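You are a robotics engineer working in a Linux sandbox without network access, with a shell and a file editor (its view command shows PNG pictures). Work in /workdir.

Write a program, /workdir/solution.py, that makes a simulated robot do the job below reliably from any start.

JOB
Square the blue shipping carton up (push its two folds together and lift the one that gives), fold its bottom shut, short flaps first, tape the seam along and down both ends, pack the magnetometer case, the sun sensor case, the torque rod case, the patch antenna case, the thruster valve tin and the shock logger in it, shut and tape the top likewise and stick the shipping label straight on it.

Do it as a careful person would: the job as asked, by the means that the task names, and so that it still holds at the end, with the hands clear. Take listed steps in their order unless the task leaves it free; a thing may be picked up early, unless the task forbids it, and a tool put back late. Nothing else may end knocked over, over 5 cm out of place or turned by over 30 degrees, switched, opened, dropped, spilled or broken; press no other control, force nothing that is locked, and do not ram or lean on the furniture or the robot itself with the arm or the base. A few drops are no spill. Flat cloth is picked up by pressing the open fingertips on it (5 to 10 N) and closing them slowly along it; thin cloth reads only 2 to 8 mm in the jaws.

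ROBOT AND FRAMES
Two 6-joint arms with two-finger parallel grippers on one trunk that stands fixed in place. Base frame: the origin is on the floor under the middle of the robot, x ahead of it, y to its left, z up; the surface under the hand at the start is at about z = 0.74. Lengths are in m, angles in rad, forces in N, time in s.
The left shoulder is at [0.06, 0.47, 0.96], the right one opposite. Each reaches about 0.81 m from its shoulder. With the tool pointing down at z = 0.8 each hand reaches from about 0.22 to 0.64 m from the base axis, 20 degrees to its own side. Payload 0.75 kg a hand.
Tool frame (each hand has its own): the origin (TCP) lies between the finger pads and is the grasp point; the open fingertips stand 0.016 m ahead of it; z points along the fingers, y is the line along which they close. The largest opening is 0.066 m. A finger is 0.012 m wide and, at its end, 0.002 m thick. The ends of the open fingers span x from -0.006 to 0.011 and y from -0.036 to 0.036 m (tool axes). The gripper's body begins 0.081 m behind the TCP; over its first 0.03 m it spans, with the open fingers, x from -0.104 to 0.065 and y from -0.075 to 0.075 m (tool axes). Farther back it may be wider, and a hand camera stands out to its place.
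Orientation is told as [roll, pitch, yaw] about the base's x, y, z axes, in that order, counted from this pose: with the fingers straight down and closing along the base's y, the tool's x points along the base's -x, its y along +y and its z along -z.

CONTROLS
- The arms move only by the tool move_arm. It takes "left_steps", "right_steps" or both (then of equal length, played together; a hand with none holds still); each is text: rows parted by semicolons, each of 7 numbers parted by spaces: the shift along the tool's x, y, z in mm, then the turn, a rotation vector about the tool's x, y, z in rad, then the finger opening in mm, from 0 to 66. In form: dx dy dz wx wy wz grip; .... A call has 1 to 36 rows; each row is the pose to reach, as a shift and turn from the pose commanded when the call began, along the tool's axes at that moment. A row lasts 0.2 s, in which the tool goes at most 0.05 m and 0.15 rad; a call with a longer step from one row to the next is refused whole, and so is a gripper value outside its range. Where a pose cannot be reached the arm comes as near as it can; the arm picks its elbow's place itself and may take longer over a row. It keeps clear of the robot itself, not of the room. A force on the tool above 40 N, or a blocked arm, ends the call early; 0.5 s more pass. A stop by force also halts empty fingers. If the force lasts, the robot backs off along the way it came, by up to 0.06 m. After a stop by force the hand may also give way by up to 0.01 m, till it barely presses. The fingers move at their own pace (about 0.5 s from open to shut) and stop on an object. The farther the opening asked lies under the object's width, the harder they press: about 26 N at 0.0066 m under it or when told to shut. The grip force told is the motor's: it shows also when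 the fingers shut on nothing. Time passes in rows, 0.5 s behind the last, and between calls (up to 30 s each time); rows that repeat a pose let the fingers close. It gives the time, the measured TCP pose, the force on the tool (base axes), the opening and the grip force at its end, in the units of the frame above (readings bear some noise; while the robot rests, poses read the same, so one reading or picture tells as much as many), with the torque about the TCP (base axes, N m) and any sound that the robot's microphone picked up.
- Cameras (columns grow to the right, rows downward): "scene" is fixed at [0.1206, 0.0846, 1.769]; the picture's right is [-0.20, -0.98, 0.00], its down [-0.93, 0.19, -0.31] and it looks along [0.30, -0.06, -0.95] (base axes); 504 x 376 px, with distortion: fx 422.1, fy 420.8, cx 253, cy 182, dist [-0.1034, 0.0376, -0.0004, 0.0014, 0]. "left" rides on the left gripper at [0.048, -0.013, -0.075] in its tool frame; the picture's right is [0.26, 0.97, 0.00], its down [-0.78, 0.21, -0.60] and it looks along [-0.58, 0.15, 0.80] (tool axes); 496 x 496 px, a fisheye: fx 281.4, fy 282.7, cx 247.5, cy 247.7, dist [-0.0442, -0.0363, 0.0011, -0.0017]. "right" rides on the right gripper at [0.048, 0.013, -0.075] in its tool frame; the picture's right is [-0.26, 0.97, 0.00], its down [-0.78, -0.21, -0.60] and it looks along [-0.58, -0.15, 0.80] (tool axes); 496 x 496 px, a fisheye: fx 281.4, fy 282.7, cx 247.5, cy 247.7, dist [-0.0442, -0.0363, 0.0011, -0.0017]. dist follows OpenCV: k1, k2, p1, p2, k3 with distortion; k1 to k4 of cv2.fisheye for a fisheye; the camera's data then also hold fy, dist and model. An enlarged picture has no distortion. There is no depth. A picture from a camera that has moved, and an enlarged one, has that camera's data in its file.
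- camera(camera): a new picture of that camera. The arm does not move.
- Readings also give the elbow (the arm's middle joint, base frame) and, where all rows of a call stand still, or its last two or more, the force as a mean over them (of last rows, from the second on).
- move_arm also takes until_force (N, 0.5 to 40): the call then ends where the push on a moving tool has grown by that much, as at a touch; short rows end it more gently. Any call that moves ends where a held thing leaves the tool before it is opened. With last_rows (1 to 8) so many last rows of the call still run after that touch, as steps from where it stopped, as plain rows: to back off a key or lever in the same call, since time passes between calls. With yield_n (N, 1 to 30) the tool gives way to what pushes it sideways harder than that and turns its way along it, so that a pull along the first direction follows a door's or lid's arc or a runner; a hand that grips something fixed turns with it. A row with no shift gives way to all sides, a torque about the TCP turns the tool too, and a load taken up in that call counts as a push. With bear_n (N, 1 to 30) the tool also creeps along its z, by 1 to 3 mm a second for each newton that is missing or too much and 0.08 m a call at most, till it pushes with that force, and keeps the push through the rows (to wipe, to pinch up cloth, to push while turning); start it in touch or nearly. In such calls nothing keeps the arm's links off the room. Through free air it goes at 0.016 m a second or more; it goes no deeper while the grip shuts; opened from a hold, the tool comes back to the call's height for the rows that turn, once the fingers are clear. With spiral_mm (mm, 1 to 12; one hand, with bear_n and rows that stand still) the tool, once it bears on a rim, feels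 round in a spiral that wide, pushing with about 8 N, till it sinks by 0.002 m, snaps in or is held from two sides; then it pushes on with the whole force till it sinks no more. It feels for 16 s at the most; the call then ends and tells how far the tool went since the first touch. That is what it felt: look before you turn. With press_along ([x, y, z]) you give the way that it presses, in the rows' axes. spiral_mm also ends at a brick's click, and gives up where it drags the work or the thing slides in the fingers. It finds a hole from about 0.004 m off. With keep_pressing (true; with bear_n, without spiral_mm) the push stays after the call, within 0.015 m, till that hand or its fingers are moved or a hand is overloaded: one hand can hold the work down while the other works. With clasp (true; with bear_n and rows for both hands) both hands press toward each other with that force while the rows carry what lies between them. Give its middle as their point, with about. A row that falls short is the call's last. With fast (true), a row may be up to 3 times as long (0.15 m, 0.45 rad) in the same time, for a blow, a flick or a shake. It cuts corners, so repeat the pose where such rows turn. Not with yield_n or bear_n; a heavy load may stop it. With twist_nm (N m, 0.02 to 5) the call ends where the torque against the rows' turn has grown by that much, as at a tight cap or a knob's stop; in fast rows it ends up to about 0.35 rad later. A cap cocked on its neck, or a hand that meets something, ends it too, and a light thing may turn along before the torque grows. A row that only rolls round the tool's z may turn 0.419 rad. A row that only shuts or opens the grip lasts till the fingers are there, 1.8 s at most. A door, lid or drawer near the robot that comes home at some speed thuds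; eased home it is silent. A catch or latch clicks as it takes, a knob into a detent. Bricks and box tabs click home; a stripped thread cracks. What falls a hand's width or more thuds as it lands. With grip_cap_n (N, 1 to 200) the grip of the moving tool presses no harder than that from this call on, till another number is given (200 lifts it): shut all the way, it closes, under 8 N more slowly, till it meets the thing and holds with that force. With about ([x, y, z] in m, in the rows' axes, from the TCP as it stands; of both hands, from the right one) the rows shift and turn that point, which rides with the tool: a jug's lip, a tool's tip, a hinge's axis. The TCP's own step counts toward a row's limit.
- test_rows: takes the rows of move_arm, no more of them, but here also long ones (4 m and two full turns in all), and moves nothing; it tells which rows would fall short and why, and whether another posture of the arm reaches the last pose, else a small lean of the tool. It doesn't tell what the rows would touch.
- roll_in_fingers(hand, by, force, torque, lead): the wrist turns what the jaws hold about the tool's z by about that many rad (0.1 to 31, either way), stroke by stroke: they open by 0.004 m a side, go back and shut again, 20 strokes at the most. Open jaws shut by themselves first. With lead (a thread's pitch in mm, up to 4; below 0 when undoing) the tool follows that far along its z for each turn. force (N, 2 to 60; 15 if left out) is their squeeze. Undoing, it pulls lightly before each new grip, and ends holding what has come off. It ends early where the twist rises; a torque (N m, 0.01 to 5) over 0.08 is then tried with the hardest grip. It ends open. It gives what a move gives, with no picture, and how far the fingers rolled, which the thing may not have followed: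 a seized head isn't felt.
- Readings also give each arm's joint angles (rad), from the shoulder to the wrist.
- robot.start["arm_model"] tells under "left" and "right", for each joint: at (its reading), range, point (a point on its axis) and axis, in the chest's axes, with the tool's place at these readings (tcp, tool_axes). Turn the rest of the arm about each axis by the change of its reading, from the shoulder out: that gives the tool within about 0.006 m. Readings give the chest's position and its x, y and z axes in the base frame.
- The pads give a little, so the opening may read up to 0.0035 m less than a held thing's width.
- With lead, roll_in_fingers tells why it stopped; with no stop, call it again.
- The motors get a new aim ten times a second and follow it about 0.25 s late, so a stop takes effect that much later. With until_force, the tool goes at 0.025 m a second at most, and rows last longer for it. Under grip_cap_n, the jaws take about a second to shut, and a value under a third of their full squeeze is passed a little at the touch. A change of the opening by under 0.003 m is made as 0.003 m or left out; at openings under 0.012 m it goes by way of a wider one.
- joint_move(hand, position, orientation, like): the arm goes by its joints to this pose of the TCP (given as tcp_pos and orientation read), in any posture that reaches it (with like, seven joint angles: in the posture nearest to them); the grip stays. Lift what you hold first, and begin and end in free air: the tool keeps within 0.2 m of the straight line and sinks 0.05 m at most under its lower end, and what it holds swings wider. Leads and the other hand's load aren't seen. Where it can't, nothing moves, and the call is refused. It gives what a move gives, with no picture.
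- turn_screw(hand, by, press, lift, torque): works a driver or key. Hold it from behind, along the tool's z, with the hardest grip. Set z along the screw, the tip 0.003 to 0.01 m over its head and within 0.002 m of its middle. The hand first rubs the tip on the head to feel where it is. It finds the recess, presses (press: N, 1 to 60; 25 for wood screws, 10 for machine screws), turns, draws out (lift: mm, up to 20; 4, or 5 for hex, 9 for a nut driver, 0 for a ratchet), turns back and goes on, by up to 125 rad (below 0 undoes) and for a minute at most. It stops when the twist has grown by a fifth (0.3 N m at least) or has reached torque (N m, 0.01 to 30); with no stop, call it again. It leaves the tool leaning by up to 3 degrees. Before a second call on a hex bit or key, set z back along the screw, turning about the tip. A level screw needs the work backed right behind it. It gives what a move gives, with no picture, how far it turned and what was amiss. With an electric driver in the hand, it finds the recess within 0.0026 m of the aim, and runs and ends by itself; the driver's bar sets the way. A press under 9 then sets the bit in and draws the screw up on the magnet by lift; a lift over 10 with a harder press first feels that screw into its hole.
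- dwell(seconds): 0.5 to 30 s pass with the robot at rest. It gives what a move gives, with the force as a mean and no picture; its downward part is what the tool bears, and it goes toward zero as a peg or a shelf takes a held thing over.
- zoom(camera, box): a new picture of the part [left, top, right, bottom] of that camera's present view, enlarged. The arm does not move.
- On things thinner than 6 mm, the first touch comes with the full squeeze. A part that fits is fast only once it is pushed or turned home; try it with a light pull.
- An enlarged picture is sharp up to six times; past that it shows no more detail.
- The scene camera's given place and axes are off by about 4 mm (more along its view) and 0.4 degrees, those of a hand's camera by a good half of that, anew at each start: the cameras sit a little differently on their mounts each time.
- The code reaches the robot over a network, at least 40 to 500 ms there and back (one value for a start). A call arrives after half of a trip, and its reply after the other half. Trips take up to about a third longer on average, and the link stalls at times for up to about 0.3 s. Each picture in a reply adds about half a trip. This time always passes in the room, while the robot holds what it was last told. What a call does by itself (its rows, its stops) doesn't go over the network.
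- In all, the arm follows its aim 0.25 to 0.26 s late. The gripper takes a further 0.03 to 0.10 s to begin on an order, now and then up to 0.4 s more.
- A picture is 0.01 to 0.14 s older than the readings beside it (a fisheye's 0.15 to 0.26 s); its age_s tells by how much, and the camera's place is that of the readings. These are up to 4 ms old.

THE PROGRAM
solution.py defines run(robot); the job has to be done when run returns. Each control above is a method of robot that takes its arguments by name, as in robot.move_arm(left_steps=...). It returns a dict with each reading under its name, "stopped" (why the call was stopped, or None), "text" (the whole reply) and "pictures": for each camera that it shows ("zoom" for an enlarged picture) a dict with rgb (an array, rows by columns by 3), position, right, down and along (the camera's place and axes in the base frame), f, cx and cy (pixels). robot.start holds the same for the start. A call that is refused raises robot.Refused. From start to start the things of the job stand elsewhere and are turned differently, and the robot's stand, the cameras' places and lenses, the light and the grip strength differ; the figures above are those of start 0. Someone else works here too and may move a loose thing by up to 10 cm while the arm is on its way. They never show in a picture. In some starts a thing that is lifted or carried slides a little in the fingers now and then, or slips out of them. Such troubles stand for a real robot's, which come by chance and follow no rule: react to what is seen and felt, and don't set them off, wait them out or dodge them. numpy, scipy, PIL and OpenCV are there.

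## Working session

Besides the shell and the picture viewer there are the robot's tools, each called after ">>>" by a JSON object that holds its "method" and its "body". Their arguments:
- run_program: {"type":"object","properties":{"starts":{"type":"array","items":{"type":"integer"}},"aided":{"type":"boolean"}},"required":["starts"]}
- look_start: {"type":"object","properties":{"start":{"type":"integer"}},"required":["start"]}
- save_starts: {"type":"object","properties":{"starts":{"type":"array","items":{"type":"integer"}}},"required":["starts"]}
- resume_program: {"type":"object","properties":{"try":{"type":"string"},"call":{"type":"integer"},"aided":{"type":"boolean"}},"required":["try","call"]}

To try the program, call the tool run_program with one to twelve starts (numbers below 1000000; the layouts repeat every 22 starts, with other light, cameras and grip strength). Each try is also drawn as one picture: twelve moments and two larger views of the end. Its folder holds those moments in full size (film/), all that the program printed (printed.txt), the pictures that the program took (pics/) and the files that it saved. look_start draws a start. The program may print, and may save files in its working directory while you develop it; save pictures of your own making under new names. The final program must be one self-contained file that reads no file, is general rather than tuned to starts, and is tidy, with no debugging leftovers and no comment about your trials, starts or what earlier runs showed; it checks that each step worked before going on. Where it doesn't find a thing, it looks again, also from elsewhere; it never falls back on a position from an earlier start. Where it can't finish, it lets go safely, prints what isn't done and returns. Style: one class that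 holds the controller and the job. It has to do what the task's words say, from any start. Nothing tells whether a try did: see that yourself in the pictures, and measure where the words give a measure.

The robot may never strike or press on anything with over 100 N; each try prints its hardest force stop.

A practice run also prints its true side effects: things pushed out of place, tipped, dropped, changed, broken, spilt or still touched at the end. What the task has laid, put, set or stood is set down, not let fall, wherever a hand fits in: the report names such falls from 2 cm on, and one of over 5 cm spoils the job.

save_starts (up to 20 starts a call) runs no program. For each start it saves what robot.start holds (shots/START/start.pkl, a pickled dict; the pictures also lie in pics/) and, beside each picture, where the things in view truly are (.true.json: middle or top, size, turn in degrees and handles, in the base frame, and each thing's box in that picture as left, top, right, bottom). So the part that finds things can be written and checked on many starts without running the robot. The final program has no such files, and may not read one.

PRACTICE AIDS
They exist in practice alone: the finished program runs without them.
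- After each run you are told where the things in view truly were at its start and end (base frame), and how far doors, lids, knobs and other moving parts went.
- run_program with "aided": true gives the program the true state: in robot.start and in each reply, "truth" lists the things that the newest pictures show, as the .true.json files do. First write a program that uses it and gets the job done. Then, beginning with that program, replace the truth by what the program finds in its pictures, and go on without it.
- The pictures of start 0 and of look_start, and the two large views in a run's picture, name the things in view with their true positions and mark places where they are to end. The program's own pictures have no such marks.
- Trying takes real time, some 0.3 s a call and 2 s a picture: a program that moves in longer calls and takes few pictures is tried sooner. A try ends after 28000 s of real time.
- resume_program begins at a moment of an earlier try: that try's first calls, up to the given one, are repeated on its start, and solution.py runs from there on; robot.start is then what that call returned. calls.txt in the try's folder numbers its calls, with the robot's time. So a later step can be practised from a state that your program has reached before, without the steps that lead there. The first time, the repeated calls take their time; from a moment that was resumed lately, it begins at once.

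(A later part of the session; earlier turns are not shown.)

```bash
cd /workdir/src; cat 30_motion.py 65_tape.py
```

```text
class Packer:
    """The controller and the job."""

    def __init__(self, robot):
        self.robot = robot
        self.reading = robot.start
        self.state = np.zeros(sum(len(spread) for spread in SPREADS.values()))
        self.doubt = np.diag(np.concatenate(list(SPREADS.values())) ** 2)
        self.base, self.lower_flaps, self.packed, self.ease = {}, 0, [], 0
        self.fixtures = {"platform": PLATFORM, "table": box((0.7, 0, TABLE - 0.1), (1.1, 2.4, 0.2))}
        self.held = {hand: [] for hand in HANDS}
        self.grip = {hand: OPEN for hand in HANDS}
        self.load = {hand: NO_LOAD for hand in HANDS}
        self.sent, self.joints, self.side, self.stance = {}, {}, {}, {}
        self.holds = {GUN: GUN_HOLD}
        self.lenses = robot.start["pictures"]
        self.mounts = {hand: inverse(self.read_pose(hand)) @ camera_pose(self.lenses[hand]) for hand in HANDS}
        self.random = np.random.default_rng(0)
        for hand in HANDS:
            self.hold_still(hand)

    # ------------------------------------------------------------ moving

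    def call(self, control, **arguments):
        reply = getattr(self.robot, control)(**arguments)
        if "left_tcp_pos" in reply:
            self.reading = reply
        return reply

    def read_pose(self, hand):
        R = Rotation.from_euler("xyz", self.reading[hand + "_orientation"]).as_matrix() @ FINGERS_DOWN
        return backed(pose(self.reading[hand + "_tcp_pos"], R), -TIP)

    def read_joints(self, hand):
        q = np.delete(self.reading[hand + "_joint angles"], 2) * JOINT_SIGN[hand]
        exact = solve(hand, self.read_pose(hand), q)
        return q if exact is None else exact

    def hold_still(self, hand):
        """Command the hand to stay where it is, so that the pose that further rows start from is known."""
        q = self.joints[hand] = self.read_joints(hand)
        self.side[hand] = np.zeros(6)
        self.sent[hand] = forward(hand, q + drag(hand, q, self.side[hand], self.load[hand]))
        T = backed(self.sent[hand], TIP)
        self.call("joint_move", hand=hand, position=T[:3, 3].tolist(), like=np.insert(q * JOINT_SIGN[hand], 2, 0).tolist(),
                  orientation=Rotation.from_matrix(T[:3, :3] @ FINGERS_DOWN).as_euler("xyz").tolist())

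    def offsets(self, hand):
        return self.state[PART["zero", hand]] + self.state[PART["play", hand]]

    def at(self, hand):
        """Where the hand truly is."""
        return forward(hand, self.read_joints(hand) + self.offsets(hand))

    def aim(self, hand):
        """Where the hand was last told to be."""
        return forward(hand, self.joints[hand] + self.offsets(hand))

    def lag(self, hand):
        """How far something holds the fingertips off their aim."""
        return self.at(hand)[:3, 3] - self.aim(hand)[:3, 3]

    def gap(self, hand):
        return self.reading[hand + "_finger_gap"]

    def send(self, rows, **options):
        """Play rows of (joint angles, opening) for one hand or both. Tells whether they ran to their end."""
        aims = {}
        for hand in rows:
            aims[hand] = [(self.sent[hand], self.grip[hand])]
            for q, opening in rows[hand]:
                self.side[hand] = np.clip(self.side[hand] + (q - self.joints[hand]) / 0.0015, -1, 1)
                self.joints[hand], self.grip[hand] = q, opening
                aims[hand].append((forward(hand, q + drag(hand, q, self.side[hand], self.load[hand])), opening))
        fine = {hand: [] for hand in rows}
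        for i in range(len(aims[hand]) - 1):
            steps = [apart(backed(a[i][0], TIP), backed(a[i + 1][0], TIP)) for a in aims.values()]
            parts = 1 + int((np.array(steps) / (0.048, 0.145)).max())
            for hand, a in aims.items():
                fine[hand] += [(blend(a[i][0], a[i + 1][0], (k + 1) / parts), a[i + 1][1]) for k in range(parts)]
        for first in range(0, len(fine[hand]), 36):
            text = {}
            for hand in rows:
                origin, lines = inverse(backed(self.sent[hand], TIP)), []
                for T, opening in fine[hand][first:first + 36]:
                    step = origin @ backed(T, TIP)
                    numbers = [*step[:3, 3] * 1000, *rotvec(step[:3, :3]), min(opening, OPEN) * 1000]
                    lines.append(" ".join(f"{n:.5f}" for n in numbers))
                    self.sent[hand] = T
                text[hand + "_steps"] = "; ".join(lines)
            if self.call("move_arm", **text, **options)["stopped"]:
                for hand in rows:
                    self.hold_still(hand)
                return False
        return True

    def move(self, paths, speed=0.15, rest=0, **options):
        """Lead one hand or both through key poses, each a pose or a pair of pose and opening."""
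        keys = {}
        for hand, path in paths.items():
            keys[hand] = [(self.aim(hand), self.grip[hand])]
            for key in path if isinstance(path, list) else [path]:
                keys[hand].append(key if isinstance(key, tuple) else (key, keys[hand][-1][1]))
        rows = {hand: [(self.joints[hand], None)] for hand in paths}
        for i in range(len(keys[hand]) - 1):
            steps = [apart(k[i][0], k[i + 1][0]) for k in keys.values()]
            parts = 1 + int((np.array(steps) / (0.2 * speed, min(0.125, 1.2 * speed))).max())
            for hand, k in keys.items():
                for part in range(parts):
                    T = blend(k[i][0], k[i + 1][0], (part + 1) / parts)
                    q = solve(hand, T, rows[hand][-1][0] + self.offsets(hand))
                    if q is None:
                        raise Failed(f"the {hand} hand can't reach {np.round(T[:3, 3], 2)}")
                    rows[hand].append((q - self.offsets(hand), k[i + 1][1]))
        return self.send({hand: r[1:] + r[-1:] * rest for hand, r in rows.items()}, **options)

    def pressing(self, hand, T, force):
        """The aim that makes the soft arm push with a force while its fingertips are at a pose."""
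        q = solve(hand, T, self.posture(hand))
        if q is None:
            return T
        _, points, axes = chain(hand, q)
        return forward(hand, q + COMPLIANCE * (np.cross(T[:3, 3] - points, force) * axes).sum(1))

    def set_grip(self, openings, **options):
        return self.send({hand: [(self.joints[hand], g)] * 3 for hand, g in openings.items()}, **options)

    # ------------------------------------------------------------ finding a way

    def surroundings(self, *but):
        """The boxes of all that is known to stand about, save the things named."""
        return np.vstack([boxes for name, boxes in self.fixtures.items() if name not in but]
                         + [self.boxes(name) for name in self.base if name not in but])

    def posture(self, hand):
        return self.joints[hand] + self.offsets(hand)

    def room(self, hand, *but, opening=None, laden=True):
        """A function that tells how far the arm, at some joint angles, keeps from all but the things or the arm named."""
        boxes, other = self.surroundings(*but), OTHER[hand]
        other = arm_balls(other, PARK[other] if other in but else self.posture(other), self.grip[other], *self.held[other])

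        def gap(q):
            balls = arm_balls(hand, q, self.grip[hand] if opening is None else opening, *self.held[hand] * laden)
            return min(clearance(balls, boxes), (cdist(balls[:, :3], other[:, :3]) - balls[:, 3:] - other[:, 3]).min())
        return gap

    def way(self, hand, goal, opening):
        """The shortest clear way to some joint angles that is found among postures round its two ends."""
        start, gap = self.posture(hand), self.room(hand, opening=opening)
        ends = [(forward(hand, q), q, gap(q)) for q in (start, goal)]

        def clear(q):
            T = forward(hand, q)
            needed = min(0.035, *[own - 0.004 + 0.2 * np.dot(apart(T, end), (1, 0.1)) for end, _, own in ends])
            return joint_room(q) > 0.03 and gap(q) > needed

        def stops():
            for end, q, _ in ends:
                for by in (0.06, 0.12, 0.2):
                    for T in (backed(end, by), shifted(end, UP * by), shifted(backed(end, by), UP * by)):
                        yield solve(hand, T, q)
            for _ in range(60):
                q = start + (goal - start) * self.random.random()
                q[:3] += (PARK[hand] - q)[:3] * self.random.random(3) ** 2
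                yield q + self.random.normal(0, 0.2, 6)

        nodes, checked, more = [start, goal], {}, stops()
        while True:
            cost = cdist(np.multiply(nodes, SWING), np.multiply(nodes, SWING)) + 0.05
            for pair, good in checked.items():
                cost[pair] *= good
            before, route = dijkstra(cost, indices=0, return_predecessors=True)[1], [1]
            while route[0] > 0:
                route.insert(0, before[route[0]])
            if route[0] < 0:
                fresh = [q for q in more if q is not None and clear(q)]
                if not fresh:
                    return None
                nodes += fresh
                continue
            for pair in zip(route, route[1:]):
                if pair not in checked:
                    checked[pair] = all(map(clear, np.linspace(*[nodes[i] for i in pair], 3 + int(cost[pair] / 0.02))))
                if not checked[pair]:
                    break
            else:
                return [nodes[i] for i in route]

    def travel(self, hand, goal, opening=None, near=None, speed=0.2):
        """Take the hand through free air to a pose or to joint angles."""
        q = goal if np.ndim(goal) == 1 else solve(hand, goal, near)
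        opening = self.grip[hand] if opening is None else opening
        way = q is not None and self.way(hand, q, opening)
        if not way:
            raise Failed(f"there is no clear way for the {hand} hand")
        self.forget(("play", hand))
        rows = []
        for a, b in zip(way, way[1:]):
            poses = [forward(hand, q) for q in np.linspace(a, b, 9)]
            parts = 1 + int(8 * (np.array(list(map(apart, poses, poses[1:]))) / (0.2 * speed, 0.65 * speed)).max())
            rows += [(q - self.offsets(hand), opening) for q in np.linspace(a, b, parts + 1)[1:]]
        if not self.send({hand: rows}):
            raise Failed(f"the {hand} hand was stopped on its way")

    def park(self, *hands):
        for hand in hands:
            if np.abs(self.joints[hand] - PARK[hand]).max() > 0.2:
                self.travel(hand, PARK[hand])

    def easiest(self, what, choices, paths, *but, least=0, most=0.9, **hand_as):
        """Of several choices the one whose paths, given for each hand, are easiest; the earlier of equal ones.

        Gives that choice and, for each hand, the joint angles to begin with; self.ease tells how easy it is.
        """
        gaps = {hand: self.room(hand, *HANDS, *but, **hand_as) for hand in HANDS}
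        self.ease, best = least, None
        for choice in choices:
            if self.ease >= most:
                break
            tried = {hand: rehearse(hand, poses, gaps[hand], least=self.ease) for hand, poses in paths(choice).items()}
            ease = min(most, *[ease for ease, _ in tried.values()])
            if ease > self.ease * (1.05 if best else 1):
                self.ease, best = ease, (choice, {hand: q for hand, (_, q) in tried.items()})
        if not best:
            raise Failed(f"there is no room to {what}")
        return best

    def ease_of(self, *searches, most=0.9):
        """How easy the hardest of several things is, each given as the choices and paths for easiest()."""
        try:
            for choices, paths, opening in searches:
                self.easiest("", choices, paths, CARTON, opening=opening, most=most)
                most = self.ease
        except Failed:
            return 0
        return most

    # ------------------------------------------------------------ taping

    def see_held(self, name, hand, spread, cameras):
        """Measure how a thing sits in a hand, from which it may be off by a spread in the hand's axes."""
        T = self.at(hand)
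        self.expect(name, T @ inverse(self.holds[name]))
        R, lever = T[:3, :3], self.where(name)[:3, 3] - backed(T, TIP)[:3, 3]
        effect = np.block([[R, np.cross(R.T, lever).T], [np.zeros((3, 3)), R]]) * spread
        self.doubt[PART[name], PART[name]] = effect @ effect.T
        self.held[hand] = []
        seen = [self.see(name, camera, 0.015) for camera in cameras]
        self.holds[name] = inverse(self.where(name)) @ self.at(hand)
        self.held[hand] = [balls_round(placed(inverse(self.holds[name]), SHAPES[name]))]
        del self.base[name]
        return any(seen)

    def on_nose(self, G, degrees):
        """The hand's pose with the gun in it tipped onto its nose, which draws back so as to take up no more room."""
        G = G @ pose((-0.057 * math.sin(rad(degrees)), 0, 0))
        return turned(G, G[:3, 1] * rad(degrees), apply(G, NOSE)) @ self.holds[GUN]

    def tipping(self, G):
        """The hand's poses while the gun, loose between the pads, turns from lying flat to how it is held."""
        T = self.on_nose(G, GUN_PITCH)
        pads = [backed(self.on_nose(G, degrees), TIP)[:3, 3] for degrees in np.linspace(0, GUN_PITCH, 7)]
        return [shifted(T, p - pads[-1]) for p in pads]

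    def gun_spot(self, G):
        """The gun's pose, turned a little if the wrist's stop is in the way there, and joint angles over its handle."""
        def path(G):
            T = self.tipping(G)[0]
            return {RIGHT: [backed(T, 0.09), T, shifted(self.on_nose(G, STEEP), UP * 0.03)]}

        choices = [turned(G, UP * rad(turn), (G @ GUN_GRASP)[:3, 3]) for turn in (0, 4, -4, 8, -8, 12, -12, 16, -16)]
        G, q = self.easiest("reach the tape gun", choices, path, GUN, "table", opening=0.04, most=0.4, laden=False)
        return G, q[RIGHT]

    def swing(self, G):
        """The hand's poses from over the gun's place to the carton. The gun hangs steeply, or it would slip round."""
        last = self.stroke(self.where(CARTON))[0]
        first, turn = azimuth(G[:3, 0]), azimuth(self.where(CARTON)[:3, 1]) - azimuth(G[:3, 0])

        def path(choice):
            place, pitch, way = choice
            hands = [upright((0, 0, 0), yaw) @ pitched(pitch) @ self.holds[GUN]
                     for yaw in first + np.linspace(0, way * (way * turn % (2 * math.pi)), 7)]
            return {RIGHT: [shifted(self.on_nose(G, STEEP), UP * 0.03), *[pose(place, T[:3, :3]) for T in hands], last]}

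        places = (0.38, -0.47, 1.01), (0.33, -0.5, 1.01), (0.4, -0.56, 1.01), (0.36, -0.45, 1.1)
        return path(self.easiest("swing the tape gun", itertools.product(places, (72, 62), (1, -1)), path, most=0.4)[0])[RIGHT]

    def take_gun(self):
        """Take the gun by its handle and tip it onto its nose, so that it hangs from the hand at a slant."""
        self.holds[GUN] = GUN_HOLD
        self.approach(GUN, lambda: {RIGHT: (self.gun_spot(self.where(GUN))[1], 0.04)})
        self.gun_place = self.where(GUN)
        G = self.gun_spot(self.gun_place)[0]
        self.move({RIGHT: self.tipping(G)[0]}, 0.06)
        self.set_grip({RIGHT: 0})
        self.set_grip({RIGHT: 0}, grip_cap_n=10)
        self.move({RIGHT: self.tipping(G)}, 0.05, rest=2)
        self.set_grip({RIGHT: 0}, grip_cap_n=200)
        self.move({RIGHT: [self.on_nose(G, degrees) for degrees in np.linspace(GUN_PITCH, STEEP, 4)]}, 0.05)
        self.load[RIGHT] = 0.3, apply(inverse(GUN_HOLD), (0.02, -0.005, -0.005))
        self.move({RIGHT: shifted(self.on_nose(G, STEEP), UP * 0.03)}, 0.05)
        self.see_gun()
        self.move({RIGHT: self.swing(G)}, 0.1)

    def see_gun(self):
        return self.see_held(GUN, RIGHT, vec(0.005, 0.001, 0.004, 0.02, 0.1, 0.02), [SCENE])

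    def put_gun_back(self):
        G = self.gun_spot(self.gun_place)[0]
        self.move({RIGHT: self.swing(G)[-2::-1]}, 0.1)
        self.see_gun()
        self.move({RIGHT: [self.on_nose(G, degrees) for degrees in np.linspace(STEEP, GUN_PITCH, 4)]}, 0.04)
        self.set_grip({RIGHT: 0}, grip_cap_n=10)
        self.load[RIGHT], self.held[RIGHT] = NO_LOAD, []
        self.move({RIGHT: self.tipping(G)[::-1]}, 0.05, rest=2)
        self.set_grip({RIGHT: 0.04}, grip_cap_n=200)
        self.move({RIGHT: backed(self.aim(RIGHT), 0.09)})
        self.expect(GUN, G)

    def rolling(self, T, *points):
        """The hand's poses for the gun's roller to be at points (along the seam, over the top, lean of the gun)."""
        guns = [facing((along, 0, TOP + height), (0, 1, 0), x=(-math.sin(rad(lean)), 0, -math.cos(rad(lean))))
                for along, height, lean in points]
        return [T @ gun @ pose(-ROLLER) @ self.holds[GUN] for gun in guns]

    def stroke(self, T):
        return self.rolling(T, (-0.165, -0.02, -15), (-0.135, -0.05, -15), (-0.11, 0.012, -15), (-0.01, 0.012, 0),
                            (0.112, 0.012, 48), (0.135, -0.045, 60), (0.135, -0.045, 40), (0.17, 0.02, 40))

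    def seam_search(self, T):
        return ([(along, turn) for turn in (10, 30, 50) for along in (0, 0.04)],
                lambda choice: {LEFT: [shifted(self.straddle(T), UP * 0.04), self.beside_seam(T, choice)]}, 0.04)

    def ease_of_taping(self, T, most=0.9):
        return self.ease_of(([0], lambda _: {RIGHT: self.stroke(T)}, 0.02), self.long_flap_search(LEFT, T),
                            self.seam_search(T), self.long_flap_search(RIGHT, T), most=most)

    def lay_tape(self):
        """Roll the tape up the right end wall, along the seam and down the left end wall, and cut it.

        The roller is aimed some way into the card, so that the soft arm presses it on; it is lifted round the edges.
        """
        def roll(*points, speed=0.025):
            if not self.move({RIGHT: self.rolling(T, *points)}, speed, rest=1):
                raise Failed("the tape gun was stopped")

        T = self.where(CARTON)
        self.see_gun()
        roll((-0.16, -0.05, -15), (-0.14, -0.05, -15), speed=0.04)
        roll((-0.112, -0.05, -15), (-0.112, -0.014, -15), speed=0.02)
        roll((-0.138, -0.008, -15), (-0.136, 0.016, -15), (-0.115, 0.016, -15))
        roll((-0.113, 0, -15), (-0.01, 0, 0))
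        choices, path, _ = self.seam_search(T)
        H = self.beside_seam(T, self.easiest("hold the carton", choices, path, CARTON, opening=0.04)[0])
        self.move({LEFT: [shifted(self.straddle(T), UP * 0.04), (shifted(H, UP * 0.04), 0.04)]}, 0.1)
        self.move({LEFT: self.pressing(LEFT, H, -UP * 15)}, 0.04)
        roll((0.112, 0, 48))
        roll((0.115, 0.016, 50), (0.145, 0.014, 58), (0.145, -0.012, 60))
        roll((0.116, -0.012, 60), (0.116, -0.045, 60), speed=0.02)
        roll((0.116, -0.047, 45), (0.12, -0.047, 35), speed=0.02)
        roll((0.17, -0.045, 40), (0.17, 0.03, 40), speed=0.04)
        self.move({LEFT: shifted(H, UP * 0.06 - T[:3, 1] * 0.04)})
        self.park(LEFT)
        roll((0.05, 0.04, 20), (-0.15, 0.04, -5), speed=0.08)
```

```bash
cd /workdir/src; cat 10_sight.py 40_seeing.py
```

```text
# ---------------------------------------------------------------- pictures
# A view is an enlarged picture, which has no distortion: rgb, the camera's pose, its focal length and its centre.

def camera_pose(picture):
    return pose(picture["position"], np.column_stack([picture[axis] for axis in ("right", "down", "along")]))


def project(view, points):
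    p = apply(inverse(view["pose"]), points)
    return view["centre"] + view["f"] * p[..., :2] / np.maximum(p[..., 2:], 0.004)


def on_level(view, pixels, z):
    rays = np.c_[(np.reshape(pixels, (-1, 2)) - view["centre"]) / view["f"], np.ones(np.size(pixels) // 2)]
    rays, eye = rays @ view["pose"][:3, :3].T, view["pose"][:3, 3]
    return eye + rays * (z - eye[2]) / rays[:, 2:]


def lens_pixels(lens, p):
    """Where points, given in a camera's own axes, lie in its plain picture."""
    off = np.linalg.norm(p[:, :2], axis=1, keepdims=True) + 1e-9
    r = np.minimum(np.arctan2(off, p[:, 2:]), 1.1)
    if lens.get("model") != "fisheye":
        r = np.tan(r)
    k1, k2 = lens.get("dist", (0, 0))[:2]
    return vec(lens["cx"], lens["cy"]) + lens["f"] * p[:, :2] / off * r * (1 + k1 * r ** 2 + k2 * r ** 4)


def sample(image, pixels):
    at = np.asarray(pixels, np.float32).reshape(-1, pixels.shape[-2], 2)
    values = cv2.remap(image, at, None, cv2.INTER_LINEAR, borderMode=cv2.BORDER_REPLICATE)
    return values.reshape(pixels.shape[:-1] + image.shape[2:])


def filled(shape, outlines):
    mask = np.zeros(shape, np.uint8)
    for outline in np.clip(outlines, -8000, 8000):
        cv2.fillConvexPoly(mask, cv2.convexHull(np.round(outline * 8).astype(np.int32)), 255, shift=3)
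    return mask


def silhouette(view, boxes):
    points = corners(boxes)
    ahead = (apply(inverse(view["pose"]), points)[..., 2] > 0.01).sum(1) >= 4
    return filled(view["rgb"].shape[:2], project(view, points[ahead]))


def rim(view, boxes, count=140):
    """Points on the outline of boxes: their edges, their shares along these, and the outward normals in the picture."""
    mask = silhouette(view, boxes)
    contours = cv2.findContours(mask, cv2.RETR_LIST, cv2.CHAIN_APPROX_NONE)[0]
    pixels = np.vstack([c[:, 0] for c in contours] + [np.zeros((2, 2))])
    pixels = pixels[::1 + len(pixels) // count]
    ends = corners(boxes)[:, EDGES].reshape(-1, 2, 3)
    a, b = project(view, ends).transpose(1, 0, 2)
    share = np.clip(((pixels[:, None] - a) * (b - a)).sum(2) / (((b - a) ** 2).sum(1) + 1e-9), 0, 1)
    miss = np.linalg.norm(a + share[..., None] * (b - a) - pixels[:, None], axis=2)
    edge = miss.argmin(1)
    share = share[np.arange(len(edge)), edge]
    normal = unit((b - a)[edge, ::-1] * (1, -1) + 1e-9)
    across = sample(mask, pixels[:, None] + normal[:, None] * vec(-5, -2.5, 2.5, 5)[:, None]) > 127
    good = (across[:, :2] != across[:, 2:][:, ::-1]).all(1) & (across[:, 0] == across[:, 1]) & (miss.min(1) < 1.5)
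    near, far = np.maximum(apply(inverse(view["pose"]), ends[edge])[..., 2].T, 0.004)
    share = share * near / (share * near + (1 - share) * far)
    return edge[good], share[good, None], (normal * np.where(across[:, :1], 1, -1))[good]


def rim_points(boxes, edge, share):
    ends = corners(boxes)[:, EDGES].reshape(-1, 2, 3)[edge]
    return ends[:, 0] * (1 - share) + ends[:, 1] * share


def find_edges(view, likeness, pixels, normals, reach):
    """How far along its normal each pixel is from where the likeness ends (or nan), and whether that place is in sight."""
    step = np.maximum(reach / 10, 1)
    t = np.arange(-14, 15)
    at = pixels[:, None] + normals[:, None] * (step[:, None] * t)[..., None]
    like, colour = sample(likeness, at), sample(view["rgb"].astype(np.float32), at)
    hidden = (sample(view["hidden"], at) > 0) | (at < 1).any(2) | (at > np.subtract(likeness.shape[::-1], 2)).any(2)
    k, rows = np.arange(4, len(t) - 4), np.arange(len(pixels))
    blind = hidden[:, k - 3] | hidden[:, k] | hidden[:, k + 3]
    drop = np.where(blind, 0, sum(like[:, k - j] - like[:, k + j] for j in (1, 2, 3)) / 3)
    best = (drop - 0.25 * np.abs(t[k]) * (step / reach)[:, None]).argmax(1)
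    strip = colour[rows[:, None], k[best, None] + np.arange(-4, 5)]
    inner, outer = strip[:, :2].mean(1, keepdims=True), strip[:, -2:].mean(1, keepdims=True)
    cover = ((strip[:, 2:7] - outer) * (inner - outer)).sum(2) / (((inner - outer) ** 2).sum(2) + 1)
    offset = (t[k[best]] - 2.5 + np.clip(cover, 0, 1).sum(1)) * step
    return np.where(drop[rows, best] > 0.4, offset, np.nan), ~blind[:, len(k) // 2]


HUES = {CARTON: (210, 25), GUN: (15, 30), MAGNETOMETER: (137, 30), SUN_SENSOR: (48, 12), ROD: (260, 25), LOGGER: (23, 13)}


def likeness(name, view):
    """How much each pixel looks like a thing, from 0 to 1. Colours are taken relative to the light table."""
    image = cv2.GaussianBlur(view["rgb"].astype(np.float32), (0, 0), 0.7)
    plain = image[np.ptp(image, axis=2) < 0.25 * image.max(2)]
    if len(plain) > 1000:
        image = image * 160 / np.percentile(plain, 75, axis=0).astype(np.float32)
    hue, saturation, value = cv2.split(cv2.cvtColor(image / 160, cv2.COLOR_RGB2HSV))
    if name == TIN:
        return np.clip((0.75 - value) / 0.22, 0, 1) * np.clip((0.25 - saturation) / 0.1, 0, 1) * (value > 0.28)
    if name == LABEL:
        return np.clip((image.min(2) / 160 - 0.4) / 0.45, 0, 1)
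    saturation *= value / (value + 0.08)
    vivid, dark = np.clip((saturation - 0.15) / 0.2, 0, 1), np.clip((0.55 - value) / 0.25, 0, 1)
    own = dark * (value < 0.3) * (1 - vivid)
    if name != ANTENNA:
        own = vivid * np.clip((HUES[name][1] - np.abs(wrap(hue - HUES[name][0], 360))) / 5, 0, 1)
    if name in ITEMS:
        band = 2 + int(0.005 * view["f"] / (view["pose"][2, 3] - TABLE))
        return np.maximum(vivid, dark) * (cv2.dilate(cv2.blur(own, (2, 2)), None, iterations=band) > 0.3)
    return np.maximum(own, dark * (1 - vivid)) if name == GUN else own


def around(point, reach):
    return np.array([point[:2] - reach, point[:2] + reach])


def level_grid(low, high, cell, z):
    x, y = np.meshgrid(*[np.arange(a, b, cell) for a, b in zip(low, high)])
    return np.stack([x, y, np.full_like(x, z)], axis=2)


def likely_places(view, like, boxes, middle, area, turns):
    """The best few (score, x, y, turn) in an area at which the outline of boxes, turned about a middle, would match a view."""
    size = np.linalg.norm(corners(boxes) - middle, axis=2).max()
    cell = max(0.0015, size / 60)
    half = int(1.6 * size / cell) + 5
    grid = level_grid(area[0] - half * cell, area[1] + half * cell, cell, middle[2])
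    pixels = project(view, grid)
    level = sample(like, pixels) * (sample(view["hidden"], pixels) == 0)
    ray = grid.mean((0, 1)) - view["pose"][:3, 3]
    scores = []
    for turn in turns:
        points = (corners(boxes) - middle) @ rot(UP * turn).T
        mask = filled((2 * half + 1,) * 2, (points - points[..., 2:] * ray / ray[2])[..., :2] / cell + half) // 255
        inner, outer = mask - cv2.erode(mask, None, iterations=3), cv2.dilate(mask, None, iterations=4) - mask
        scores.append(cv2.filter2D(level, -1, inner / inner.sum() - outer / outer.sum())[half:-half, half:-half])
    best, places = np.max(scores, axis=0), []
    while len(places) < 3 and best.max() > 0.12:
        row, column = np.unravel_index(best.argmax(), best.shape)
        turn = turns[np.argmax([score[row, column] for score in scores])]
        places.append((best[row, column], *grid[row + half, column + half, :2], turn))
        cv2.circle(best, (int(column), int(row)), half // 2, 0, -1)
    return places


def table_edge(view):
    """The x of the table's near edge: the last place, going away from the robot, where the level grows much lighter."""
    grid = level_grid((0.12, -0.45), (0.4, 0.45), 0.002, TABLE)
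    light = sample(view["rgb"].max(2).astype(np.float32), project(view, grid))
    rise = np.median(light[:, 5:] - light[:, :-5], axis=0) / np.median(light[:, -20:])
    return grid[0, 2 + np.flatnonzero(rise >= min(0.1, rise.max()))[-1], 0]


def board_foot(view, others):
    """The pose of the foot of the board with the instructions: the nearest long dark line behind the things."""
    grid = level_grid((0.5, -0.55), (0.95, 0.55), 0.002, TABLE)
    pixels = project(view, grid)
    lines = cv2.morphologyEx(sample(view["rgb"].max(2), pixels), cv2.MORPH_BLACKHAT, np.ones((1, 7), np.uint8))
    lines = np.minimum(lines, 12) * (cv2.dilate(sample(silhouette(view, others), pixels), None, iterations=4) == 0)
    turns, scores = np.radians(np.arange(-30, 31)), []
    for turn in turns:
        line = filled((201, 201), [100 + np.outer((-95, 95), heading(turn + SQUARE)[:2])])
        scores.append(cv2.filter2D(lines.astype(np.float32), -1, line / line.sum(), borderType=cv2.BORDER_CONSTANT))
    turn, row, column = np.unravel_index(np.argmax(scores), np.shape(scores))
    column = np.flatnonzero(scores[turn][row] > 0.6 * np.max(scores))[0]
    return upright(grid[row, column], turns[turn])


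# What is estimated on the way: each arm's zero points and the play in its joints, each camera's shift and turn on
# its mount, each thing's shift and turn from where it was taken to be, and the carton's shear and upper flaps.
SCENE, FOLDS = "scene", "folds"
SPREADS = {FOLDS: np.ones(5), ("mount", SCENE): vec(0.003, 0.003, 0.006, 0.005, 0.005, 0.005),
           **{("mount", hand): vec(0.0015, 0.0015, 0.0015, 0.003, 0.003, 0.003) for hand in HANDS},
           **{("zero", hand): vec(0.015, 0.012, 0.012, 0.045, 0.04, 0.04) for hand in HANDS},
           **{("play", hand): vec(0.003, 0.003, 0.003, 0.005, 0.005, 0.005) for hand in HANDS},
           **{name: np.ones(6) for name in (CARTON, *SHAPES)}}
PART = {key: slice(end - len(spread), end)
        for (key, spread), end in zip(SPREADS.items(), np.cumsum([len(s) for s in SPREADS.values()]))}
EXACT = 1e-4

    # ------------------------------------------------------------ seeing

    def forget(self, key, spread=None, value=0):
        """Begin anew with one part of the estimate."""
        part = PART[key]
        self.state[part] = value
        self.doubt[part], self.doubt[:, part] = 0, 0
        self.doubt[part, part] = np.diag(np.square(SPREADS[key] if spread is None else spread))

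    def expect(self, name, T, shift=0.03, turn=0.3):
        """Take a thing to lie at about this pose, unsure only of its place and its turn on the level."""
        self.base[name] = T
        self.forget(name, vec(shift, shift, 5 * EXACT, EXACT, EXACT, turn))

    def where(self, name, state=None):
        change, T = (self.state if state is None else state)[PART[name]], self.base[name]
        return shifted(turned(T, change[3:], T[:3, 3]), change[:3])

    def boxes(self, name, state=None, seen=False):
        """A thing's boxes, or those of them whose outline is looked for."""
        T = self.where(name, state)
        if name != CARTON:
            return placed(T, (OUTLINES if seen else SHAPES)[name])
        shear, *upper = (self.state if state is None else state)[PART[FOLDS]]
        boxes = placed(T, carton_boxes(shear, upper, self.lower_flaps))
        boxes[:, 0, 2] += TABLE - corners(boxes)[..., 2].min() + T[2, 3] - self.base[name][2, 3]
        return boxes

    def touches_table(self, hand):
        """Correct the estimate by the hand's lower fingertip lying on the table, unless it is too far off for that."""
        T, points, axes = chain(hand, self.read_joints(hand) + self.offsets(hand))
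        tip = min(apply(T, np.outer((-1, 1), (0, self.gap(hand) / 2 + 0.002, 0))), key=lambda p: p[2])
        if abs(TABLE - tip[2]) < 0.005:
            slope = np.zeros(len(self.state))
            slope[PART["zero", hand]] = slope[PART["play", hand]] = np.cross(axes, tip - points)[:, 2]
            gain = self.doubt @ slope / (slope @ self.doubt @ slope + 0.0003 ** 2)
            self.state += gain * (TABLE - tip[2])
            self.doubt -= np.outer(gain, slope @ self.doubt)

    def true_camera(self, view, state):
        """The pose that the camera of a view truly had, and how the estimate shifts and turns that."""
        camera, T, frame = view["camera"], view["told"], view["told"][:3, :3]
        effect = np.zeros((6, len(state)))
        if camera != SCENE:
            q = view["joints"] + state[PART["zero", camera]] + state[PART["play", camera]]
            hand, points, axes = chain(camera, q)
            T = hand @ inverse(forward(camera, view["joints"])) @ T
            frame = T[:3, :3]
            effect[:, PART["zero", camera]] = effect[:, PART["play", camera]] = np.c_[np.cross(axes, T[:3, 3] - points), axes].T
        effect[:, PART["mount", camera]] = np.kron(np.eye(2), frame)
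        mount = state[PART["mount", camera]]
        return T @ pose(mount[:3], rot(mount[3:])), effect

    def view(self, camera, points=None, margin=0.03):
        """An enlarged picture that takes in these points, or all there is to see."""
        lens = self.lenses[camera]
        size = np.array(lens["rgb"].shape[1::-1])
        low, high = np.zeros(2), size - 1.0
        if camera != SCENE:
            self.call("dwell", seconds=0.5)
        if points is not None:
            T = camera_pose(lens) if camera == SCENE else self.at(camera) @ self.mounts[camera]
            p = apply(inverse(T), np.reshape(points, (-1, 3)))
            pixels = lens_pixels(lens, (p[:, None] + CORNERS * (margin, margin, 0)).reshape(-1, 3))
            middle, half = (pixels.min(0) + pixels.max(0)) / 2, np.maximum(np.ptp(pixels, axis=0) / 2, size / 14)
            low, high = np.clip(middle - half, 0, size - 41), np.clip(middle + half, 40, size - 1)
        picture = self.call("zoom", camera=camera, box=[int(v) for v in (*low, *high)])["pictures"]["zoom"]
        view = dict(camera=camera, rgb=picture["rgb"], told=camera_pose(picture), f=picture["f"],
                    centre=vec(picture["cx"], picture["cy"]), joints=camera in HANDS and self.read_joints(camera))
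        view["pose"] = self.true_camera(view, self.state)[0]
        body = {hand: arm_balls(hand, self.read_joints(hand) + self.offsets(hand), self.gap(hand), *self.held[hand])
                for hand in HANDS}
        if camera != SCENE:
            body[camera] = body[camera][:2 * len(FINGER)]
        balls = np.vstack(list(body.values()))
        cubes = np.concatenate([balls[:, None, :3], view["pose"][:3, :3].T * balls[:, 3, None, None]], axis=1)
        view["hidden"] = silhouette(view, cubes)
        return view

    def fit(self, name, view, reach):
        """Lay a thing's outline on a view. Gives the share of it that fits, the estimate and that one's doubt."""
        free = np.r_[PART[name], PART[FOLDS]] if name == CARTON else np.r_[PART[name]]
        view, state, like = dict(view), self.state.copy(), likeness(name, view)
        known = np.linalg.inv(self.doubt)
        for reach in np.geomspace(max(reach, 0.004), 0.003, 3 + int(reach ** 0.5 * 25)):
            view["pose"], effect = self.true_camera(view, state)
            boxes = self.boxes(name, state, True)
            edge, share, normals = rim(view, boxes)
            if len(edge) < 12:
                return 0, self.state, self.doubt
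            points = rim_points(boxes, edge, share)
            local = apply(inverse(view["pose"]), points)
            pixel = local[:, 2] / view["f"]
            miss, in_sight = find_edges(view, like, project(view, points), normals, np.maximum(reach / pixel, 3))
            found, miss = np.isfinite(miss), np.nan_to_num(miss) * pixel
            across = np.c_[normals, -(normals * local[:, :2]).sum(1) / local[:, 2]] @ view["pose"][:3, :3].T
            slope = -np.c_[across, np.cross(points - view["pose"][:3, 3], across)] @ effect
            for i in free[np.diag(self.doubt)[free] > 2 * EXACT ** 2]:
                nudged = self.boxes(name, state + 1e-5 * (np.arange(len(state)) == i), True)
                slope[:, i] = ((rim_points(nudged, edge, share) - points) * across).sum(1) / 1e-5
            noise, step = np.hypot(0.0015, pixel) + (reach - 0.003) / 2, np.zeros(len(state))
            for _ in range(4):
                weight = found / noise ** 2 / (1 + ((miss - slope @ step) / np.maximum(reach / 3, pixel)) ** 2)
                sureness = known + slope.T * weight @ slope
                step = np.linalg.solve(sureness, slope.T @ (weight * miss) + known @ (self.state - state))
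            state += step
        fits = found & (np.abs(miss - slope @ step) < 0.0015 + pixel)
        return fits.sum() / max(in_sight.sum(), 0.35 * len(edge)), state, np.linalg.inv(sureness)

    def see(self, name, camera=SCENE, reach=0.03, enough=0.55):
        """Look at a thing that is about where it is taken to be. Tells whether it was seen there."""
        view = self.view(camera, corners(self.boxes(name)), reach + 0.01)
        share, state, doubt = self.fit(name, view, reach)
        if share >= enough:
            self.state, self.doubt = state, doubt
        return share >= enough

    def gaze(self, hand, point, distance, lean, roll):
        """Joint angles at which the hand's camera has a point ahead of the fingers; lean is outward and sideways."""
        out = unit((point - SHOULDER[hand]) * (1, 1, 0))
        along = unit(out * math.tan(lean[0]) + np.cross(UP, out) * math.tan(lean[1]) - UP)
        T = facing(point - along * distance, along, x=-rot(UP * roll) @ out)
        return solve(hand, T @ pose((-0.03, 0, 0)))

    def look_from_above(self, hand, point, distance, lean=(0.2, 0), roll=0.0):
        """Bring the hand's camera over a point, leaning outward as far as the reach needs. Tells whether it could."""
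        gap = self.room(hand)
        for further, more in itertools.product((0, 0.06, 0.12), (0, 0.2, 0.4, 0.6)):
            q = self.gaze(hand, point, distance + further, (lean[0] + more, lean[1]), roll)
            if q is not None and gap(q) > 0.04:
                self.travel(hand, q)
                return True
        return False

    def scan(self, camera, area, side=0.55):
        """Views of an area of the table, given by two corners, tile by tile."""
        counts = np.ceil(np.ptp(area, axis=0) / side).astype(int)
        size = np.ptp(area, axis=0) / counts
        tiles = [area[0] + size * index + np.outer((0, 1), size) for index in np.ndindex(*counts)]
        return [(self.view(camera, corners(box((*tile.mean(0), TABLE + 0.04), (*size, 0.08))), 0.05), tile)
                for tile in tiles]

    def seek(self, name, scan):
        """Try the places in a scan that look most like a thing. Tells whether it is at one of them."""
        T, before = self.where(name), (self.state.copy(), self.doubt.copy(), self.base[name])
        turns = np.radians({CARTON: np.arange(-48, 49, 3), GUN: np.arange(0, 360, 4), LABEL: np.arange(-60, 61, 5),
                            TIN: [0]}.get(name, np.arange(0, 180, 10)))
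        places = [place for view, tile in scan for place in
                  likely_places(view, likeness(name, view), self.boxes(name, seen=True), T[:3, 3], tile, turns)]
        for _, x, y, turn in sorted(places, reverse=True)[:4]:
            self.expect(name, pose((x, y, self.base[name][2, 3]), rot(UP * turn) @ T[:3, :3]), 0.015, 0.15)
            if self.see(name, scan[0][0]["camera"], 0.012 if name in (CARTON, GUN) else 0.008):
                return True
        self.state, self.doubt, self.base[name] = before
        return False

    def find(self, name, area, scan=None):
        """Search an area for a thing: with the scene camera, with the arms out of its way, and from the hands."""
        if self.seek(name, scan or self.scan(SCENE, area)):
            return
        free = [hand for hand in HANDS if not self.held[hand]]
        self.park(*free)
        if self.seek(name, self.scan(SCENE, area, 0.35)) or self.seek(name, self.scan(SCENE, WORKTOP)):
            return
        for point in level_grid(np.add(area[0], 0.1), area[1], 0.2, TABLE).reshape(-1, 3):
            for hand in sorted(free, key=lambda hand: math.dist(SHOULDER[hand], point))[:1]:
                self.park(*[other for other in free if other != hand])
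                if self.look_from_above(hand, point, 0.3) and self.seek(name, self.scan(hand, around(point, 0.12))):
                    return
        raise Failed(f"the {name} is nowhere to be seen")

    def check_place(self, name):
        """Make sure of where a thing is, which someone may have moved. Tells whether it is where it was."""
        T = self.where(name)
        self.loosen(name, 0.005, 0.05)
        if not self.see(name, SCENE, 0.012):
            self.find(name, around(T[:3, 3], 0.15))
        return not self.has_moved(name, T)

    def loosen(self, name, shift=0.03, turn=0.3):
        """Allow that a thing has shifted and turned on the level."""
        self.expect(name, pose((*self.where(name)[:2, 3], self.base[name][2, 3]), self.where(name)[:3, :3]), shift, turn)

    def survey(self):
        """Find all that the job needs, and what stands round it."""
        self.park(*sorted(HANDS, key=lambda hand: abs(self.at(hand)[1, 3]), reverse=True))
        whole = self.view(SCENE, corners(box((0.5, 0, TABLE), (0.75, 1, 0))))
        self.forget(FOLDS, [0.003] + [EXACT] * 4, (rad(2), 0, 0, 0, 0))
        self.expect(CARTON, facing((0.4, 0, TABLE), (-1, 0, 0), x=(0, 1, 0)))
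        middle = np.array(((0.25, -0.35), (0.65, 0.2)))
        self.find(CARTON, middle, [(whole, middle)])
        for names, area in ((ITEMS, ((0.22, -0.25), (0.74, 0.6))), ((GUN, LABEL), ((0.32, -0.68), (0.82, -0.2)))):
            scan = self.scan(SCENE, area)
            for name in names:
                self.expect(name, pose((*np.mean(area, 0), TABLE + HEIGHTS[name])))
                self.find(name, area, scan)
        self.fixtures["feeder"] = placed(self.where(LABEL), FEEDER)
        self.edge = table_edge(whole)
        foot = board_foot(whole, self.surroundings("table", "platform"))
        self.fixtures["board"] = placed(foot @ pitched(20), box((0.05, 0, 0.2), (0.1, 0.52, 0.4)))

    def calibrate(self):
        """Learn where the joints' zero points truly are from each hand's views of the flat carton."""
        for hand, side in SIDES:
            seen = 0
            for along, distance, lean, roll in ((0.05, 0.26, (0.3, 0), 0.9), (0.12, 0.17, (0.1, 0.5), -0.3),
                                                (0, 0.18, (0.7, 0), 0), (0.08, 0.2, (0.2, -0.5), 1.3)):
                point = apply(self.where(CARTON), (along * side, 0, 0))
                if self.look_from_above(hand, point, distance, (lean[0], lean[1] * side), roll * side):
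                    seen += self.see(CARTON, hand, 0.035) or not self.check_place(CARTON) and self.see(CARTON, hand, 0.035)
            self.park(hand)
            if not seen:
                raise Failed(f"the {hand} hand's camera doesn't show the carton")

    def approach(self, name, plan):
        """Bring hands near a thing, as plan() gives their joint angles and openings, and look whether it is still there."""
        for _ in range(4):
            goals = plan()
            for hand, (q, opening) in goals.items():
                self.travel(hand, q, opening)
            before = self.where(name)
            self.loosen(name, 0.004, 0.03)
            seen = [self.see(name, hand, 0.01) for hand in goals]
            if (any(seen) or self.see(name, SCENE, 0.01)) and not self.has_moved(name, before):
                return
            self.park(*goals)
            self.check_place(name)
        raise Failed(f"the {name} isn't where it was seen")

    def has_moved(self, name, before):
        return np.dot(apart(before, self.where(name)), (1, 0.05 * (name != TIN))) > 0.014
```

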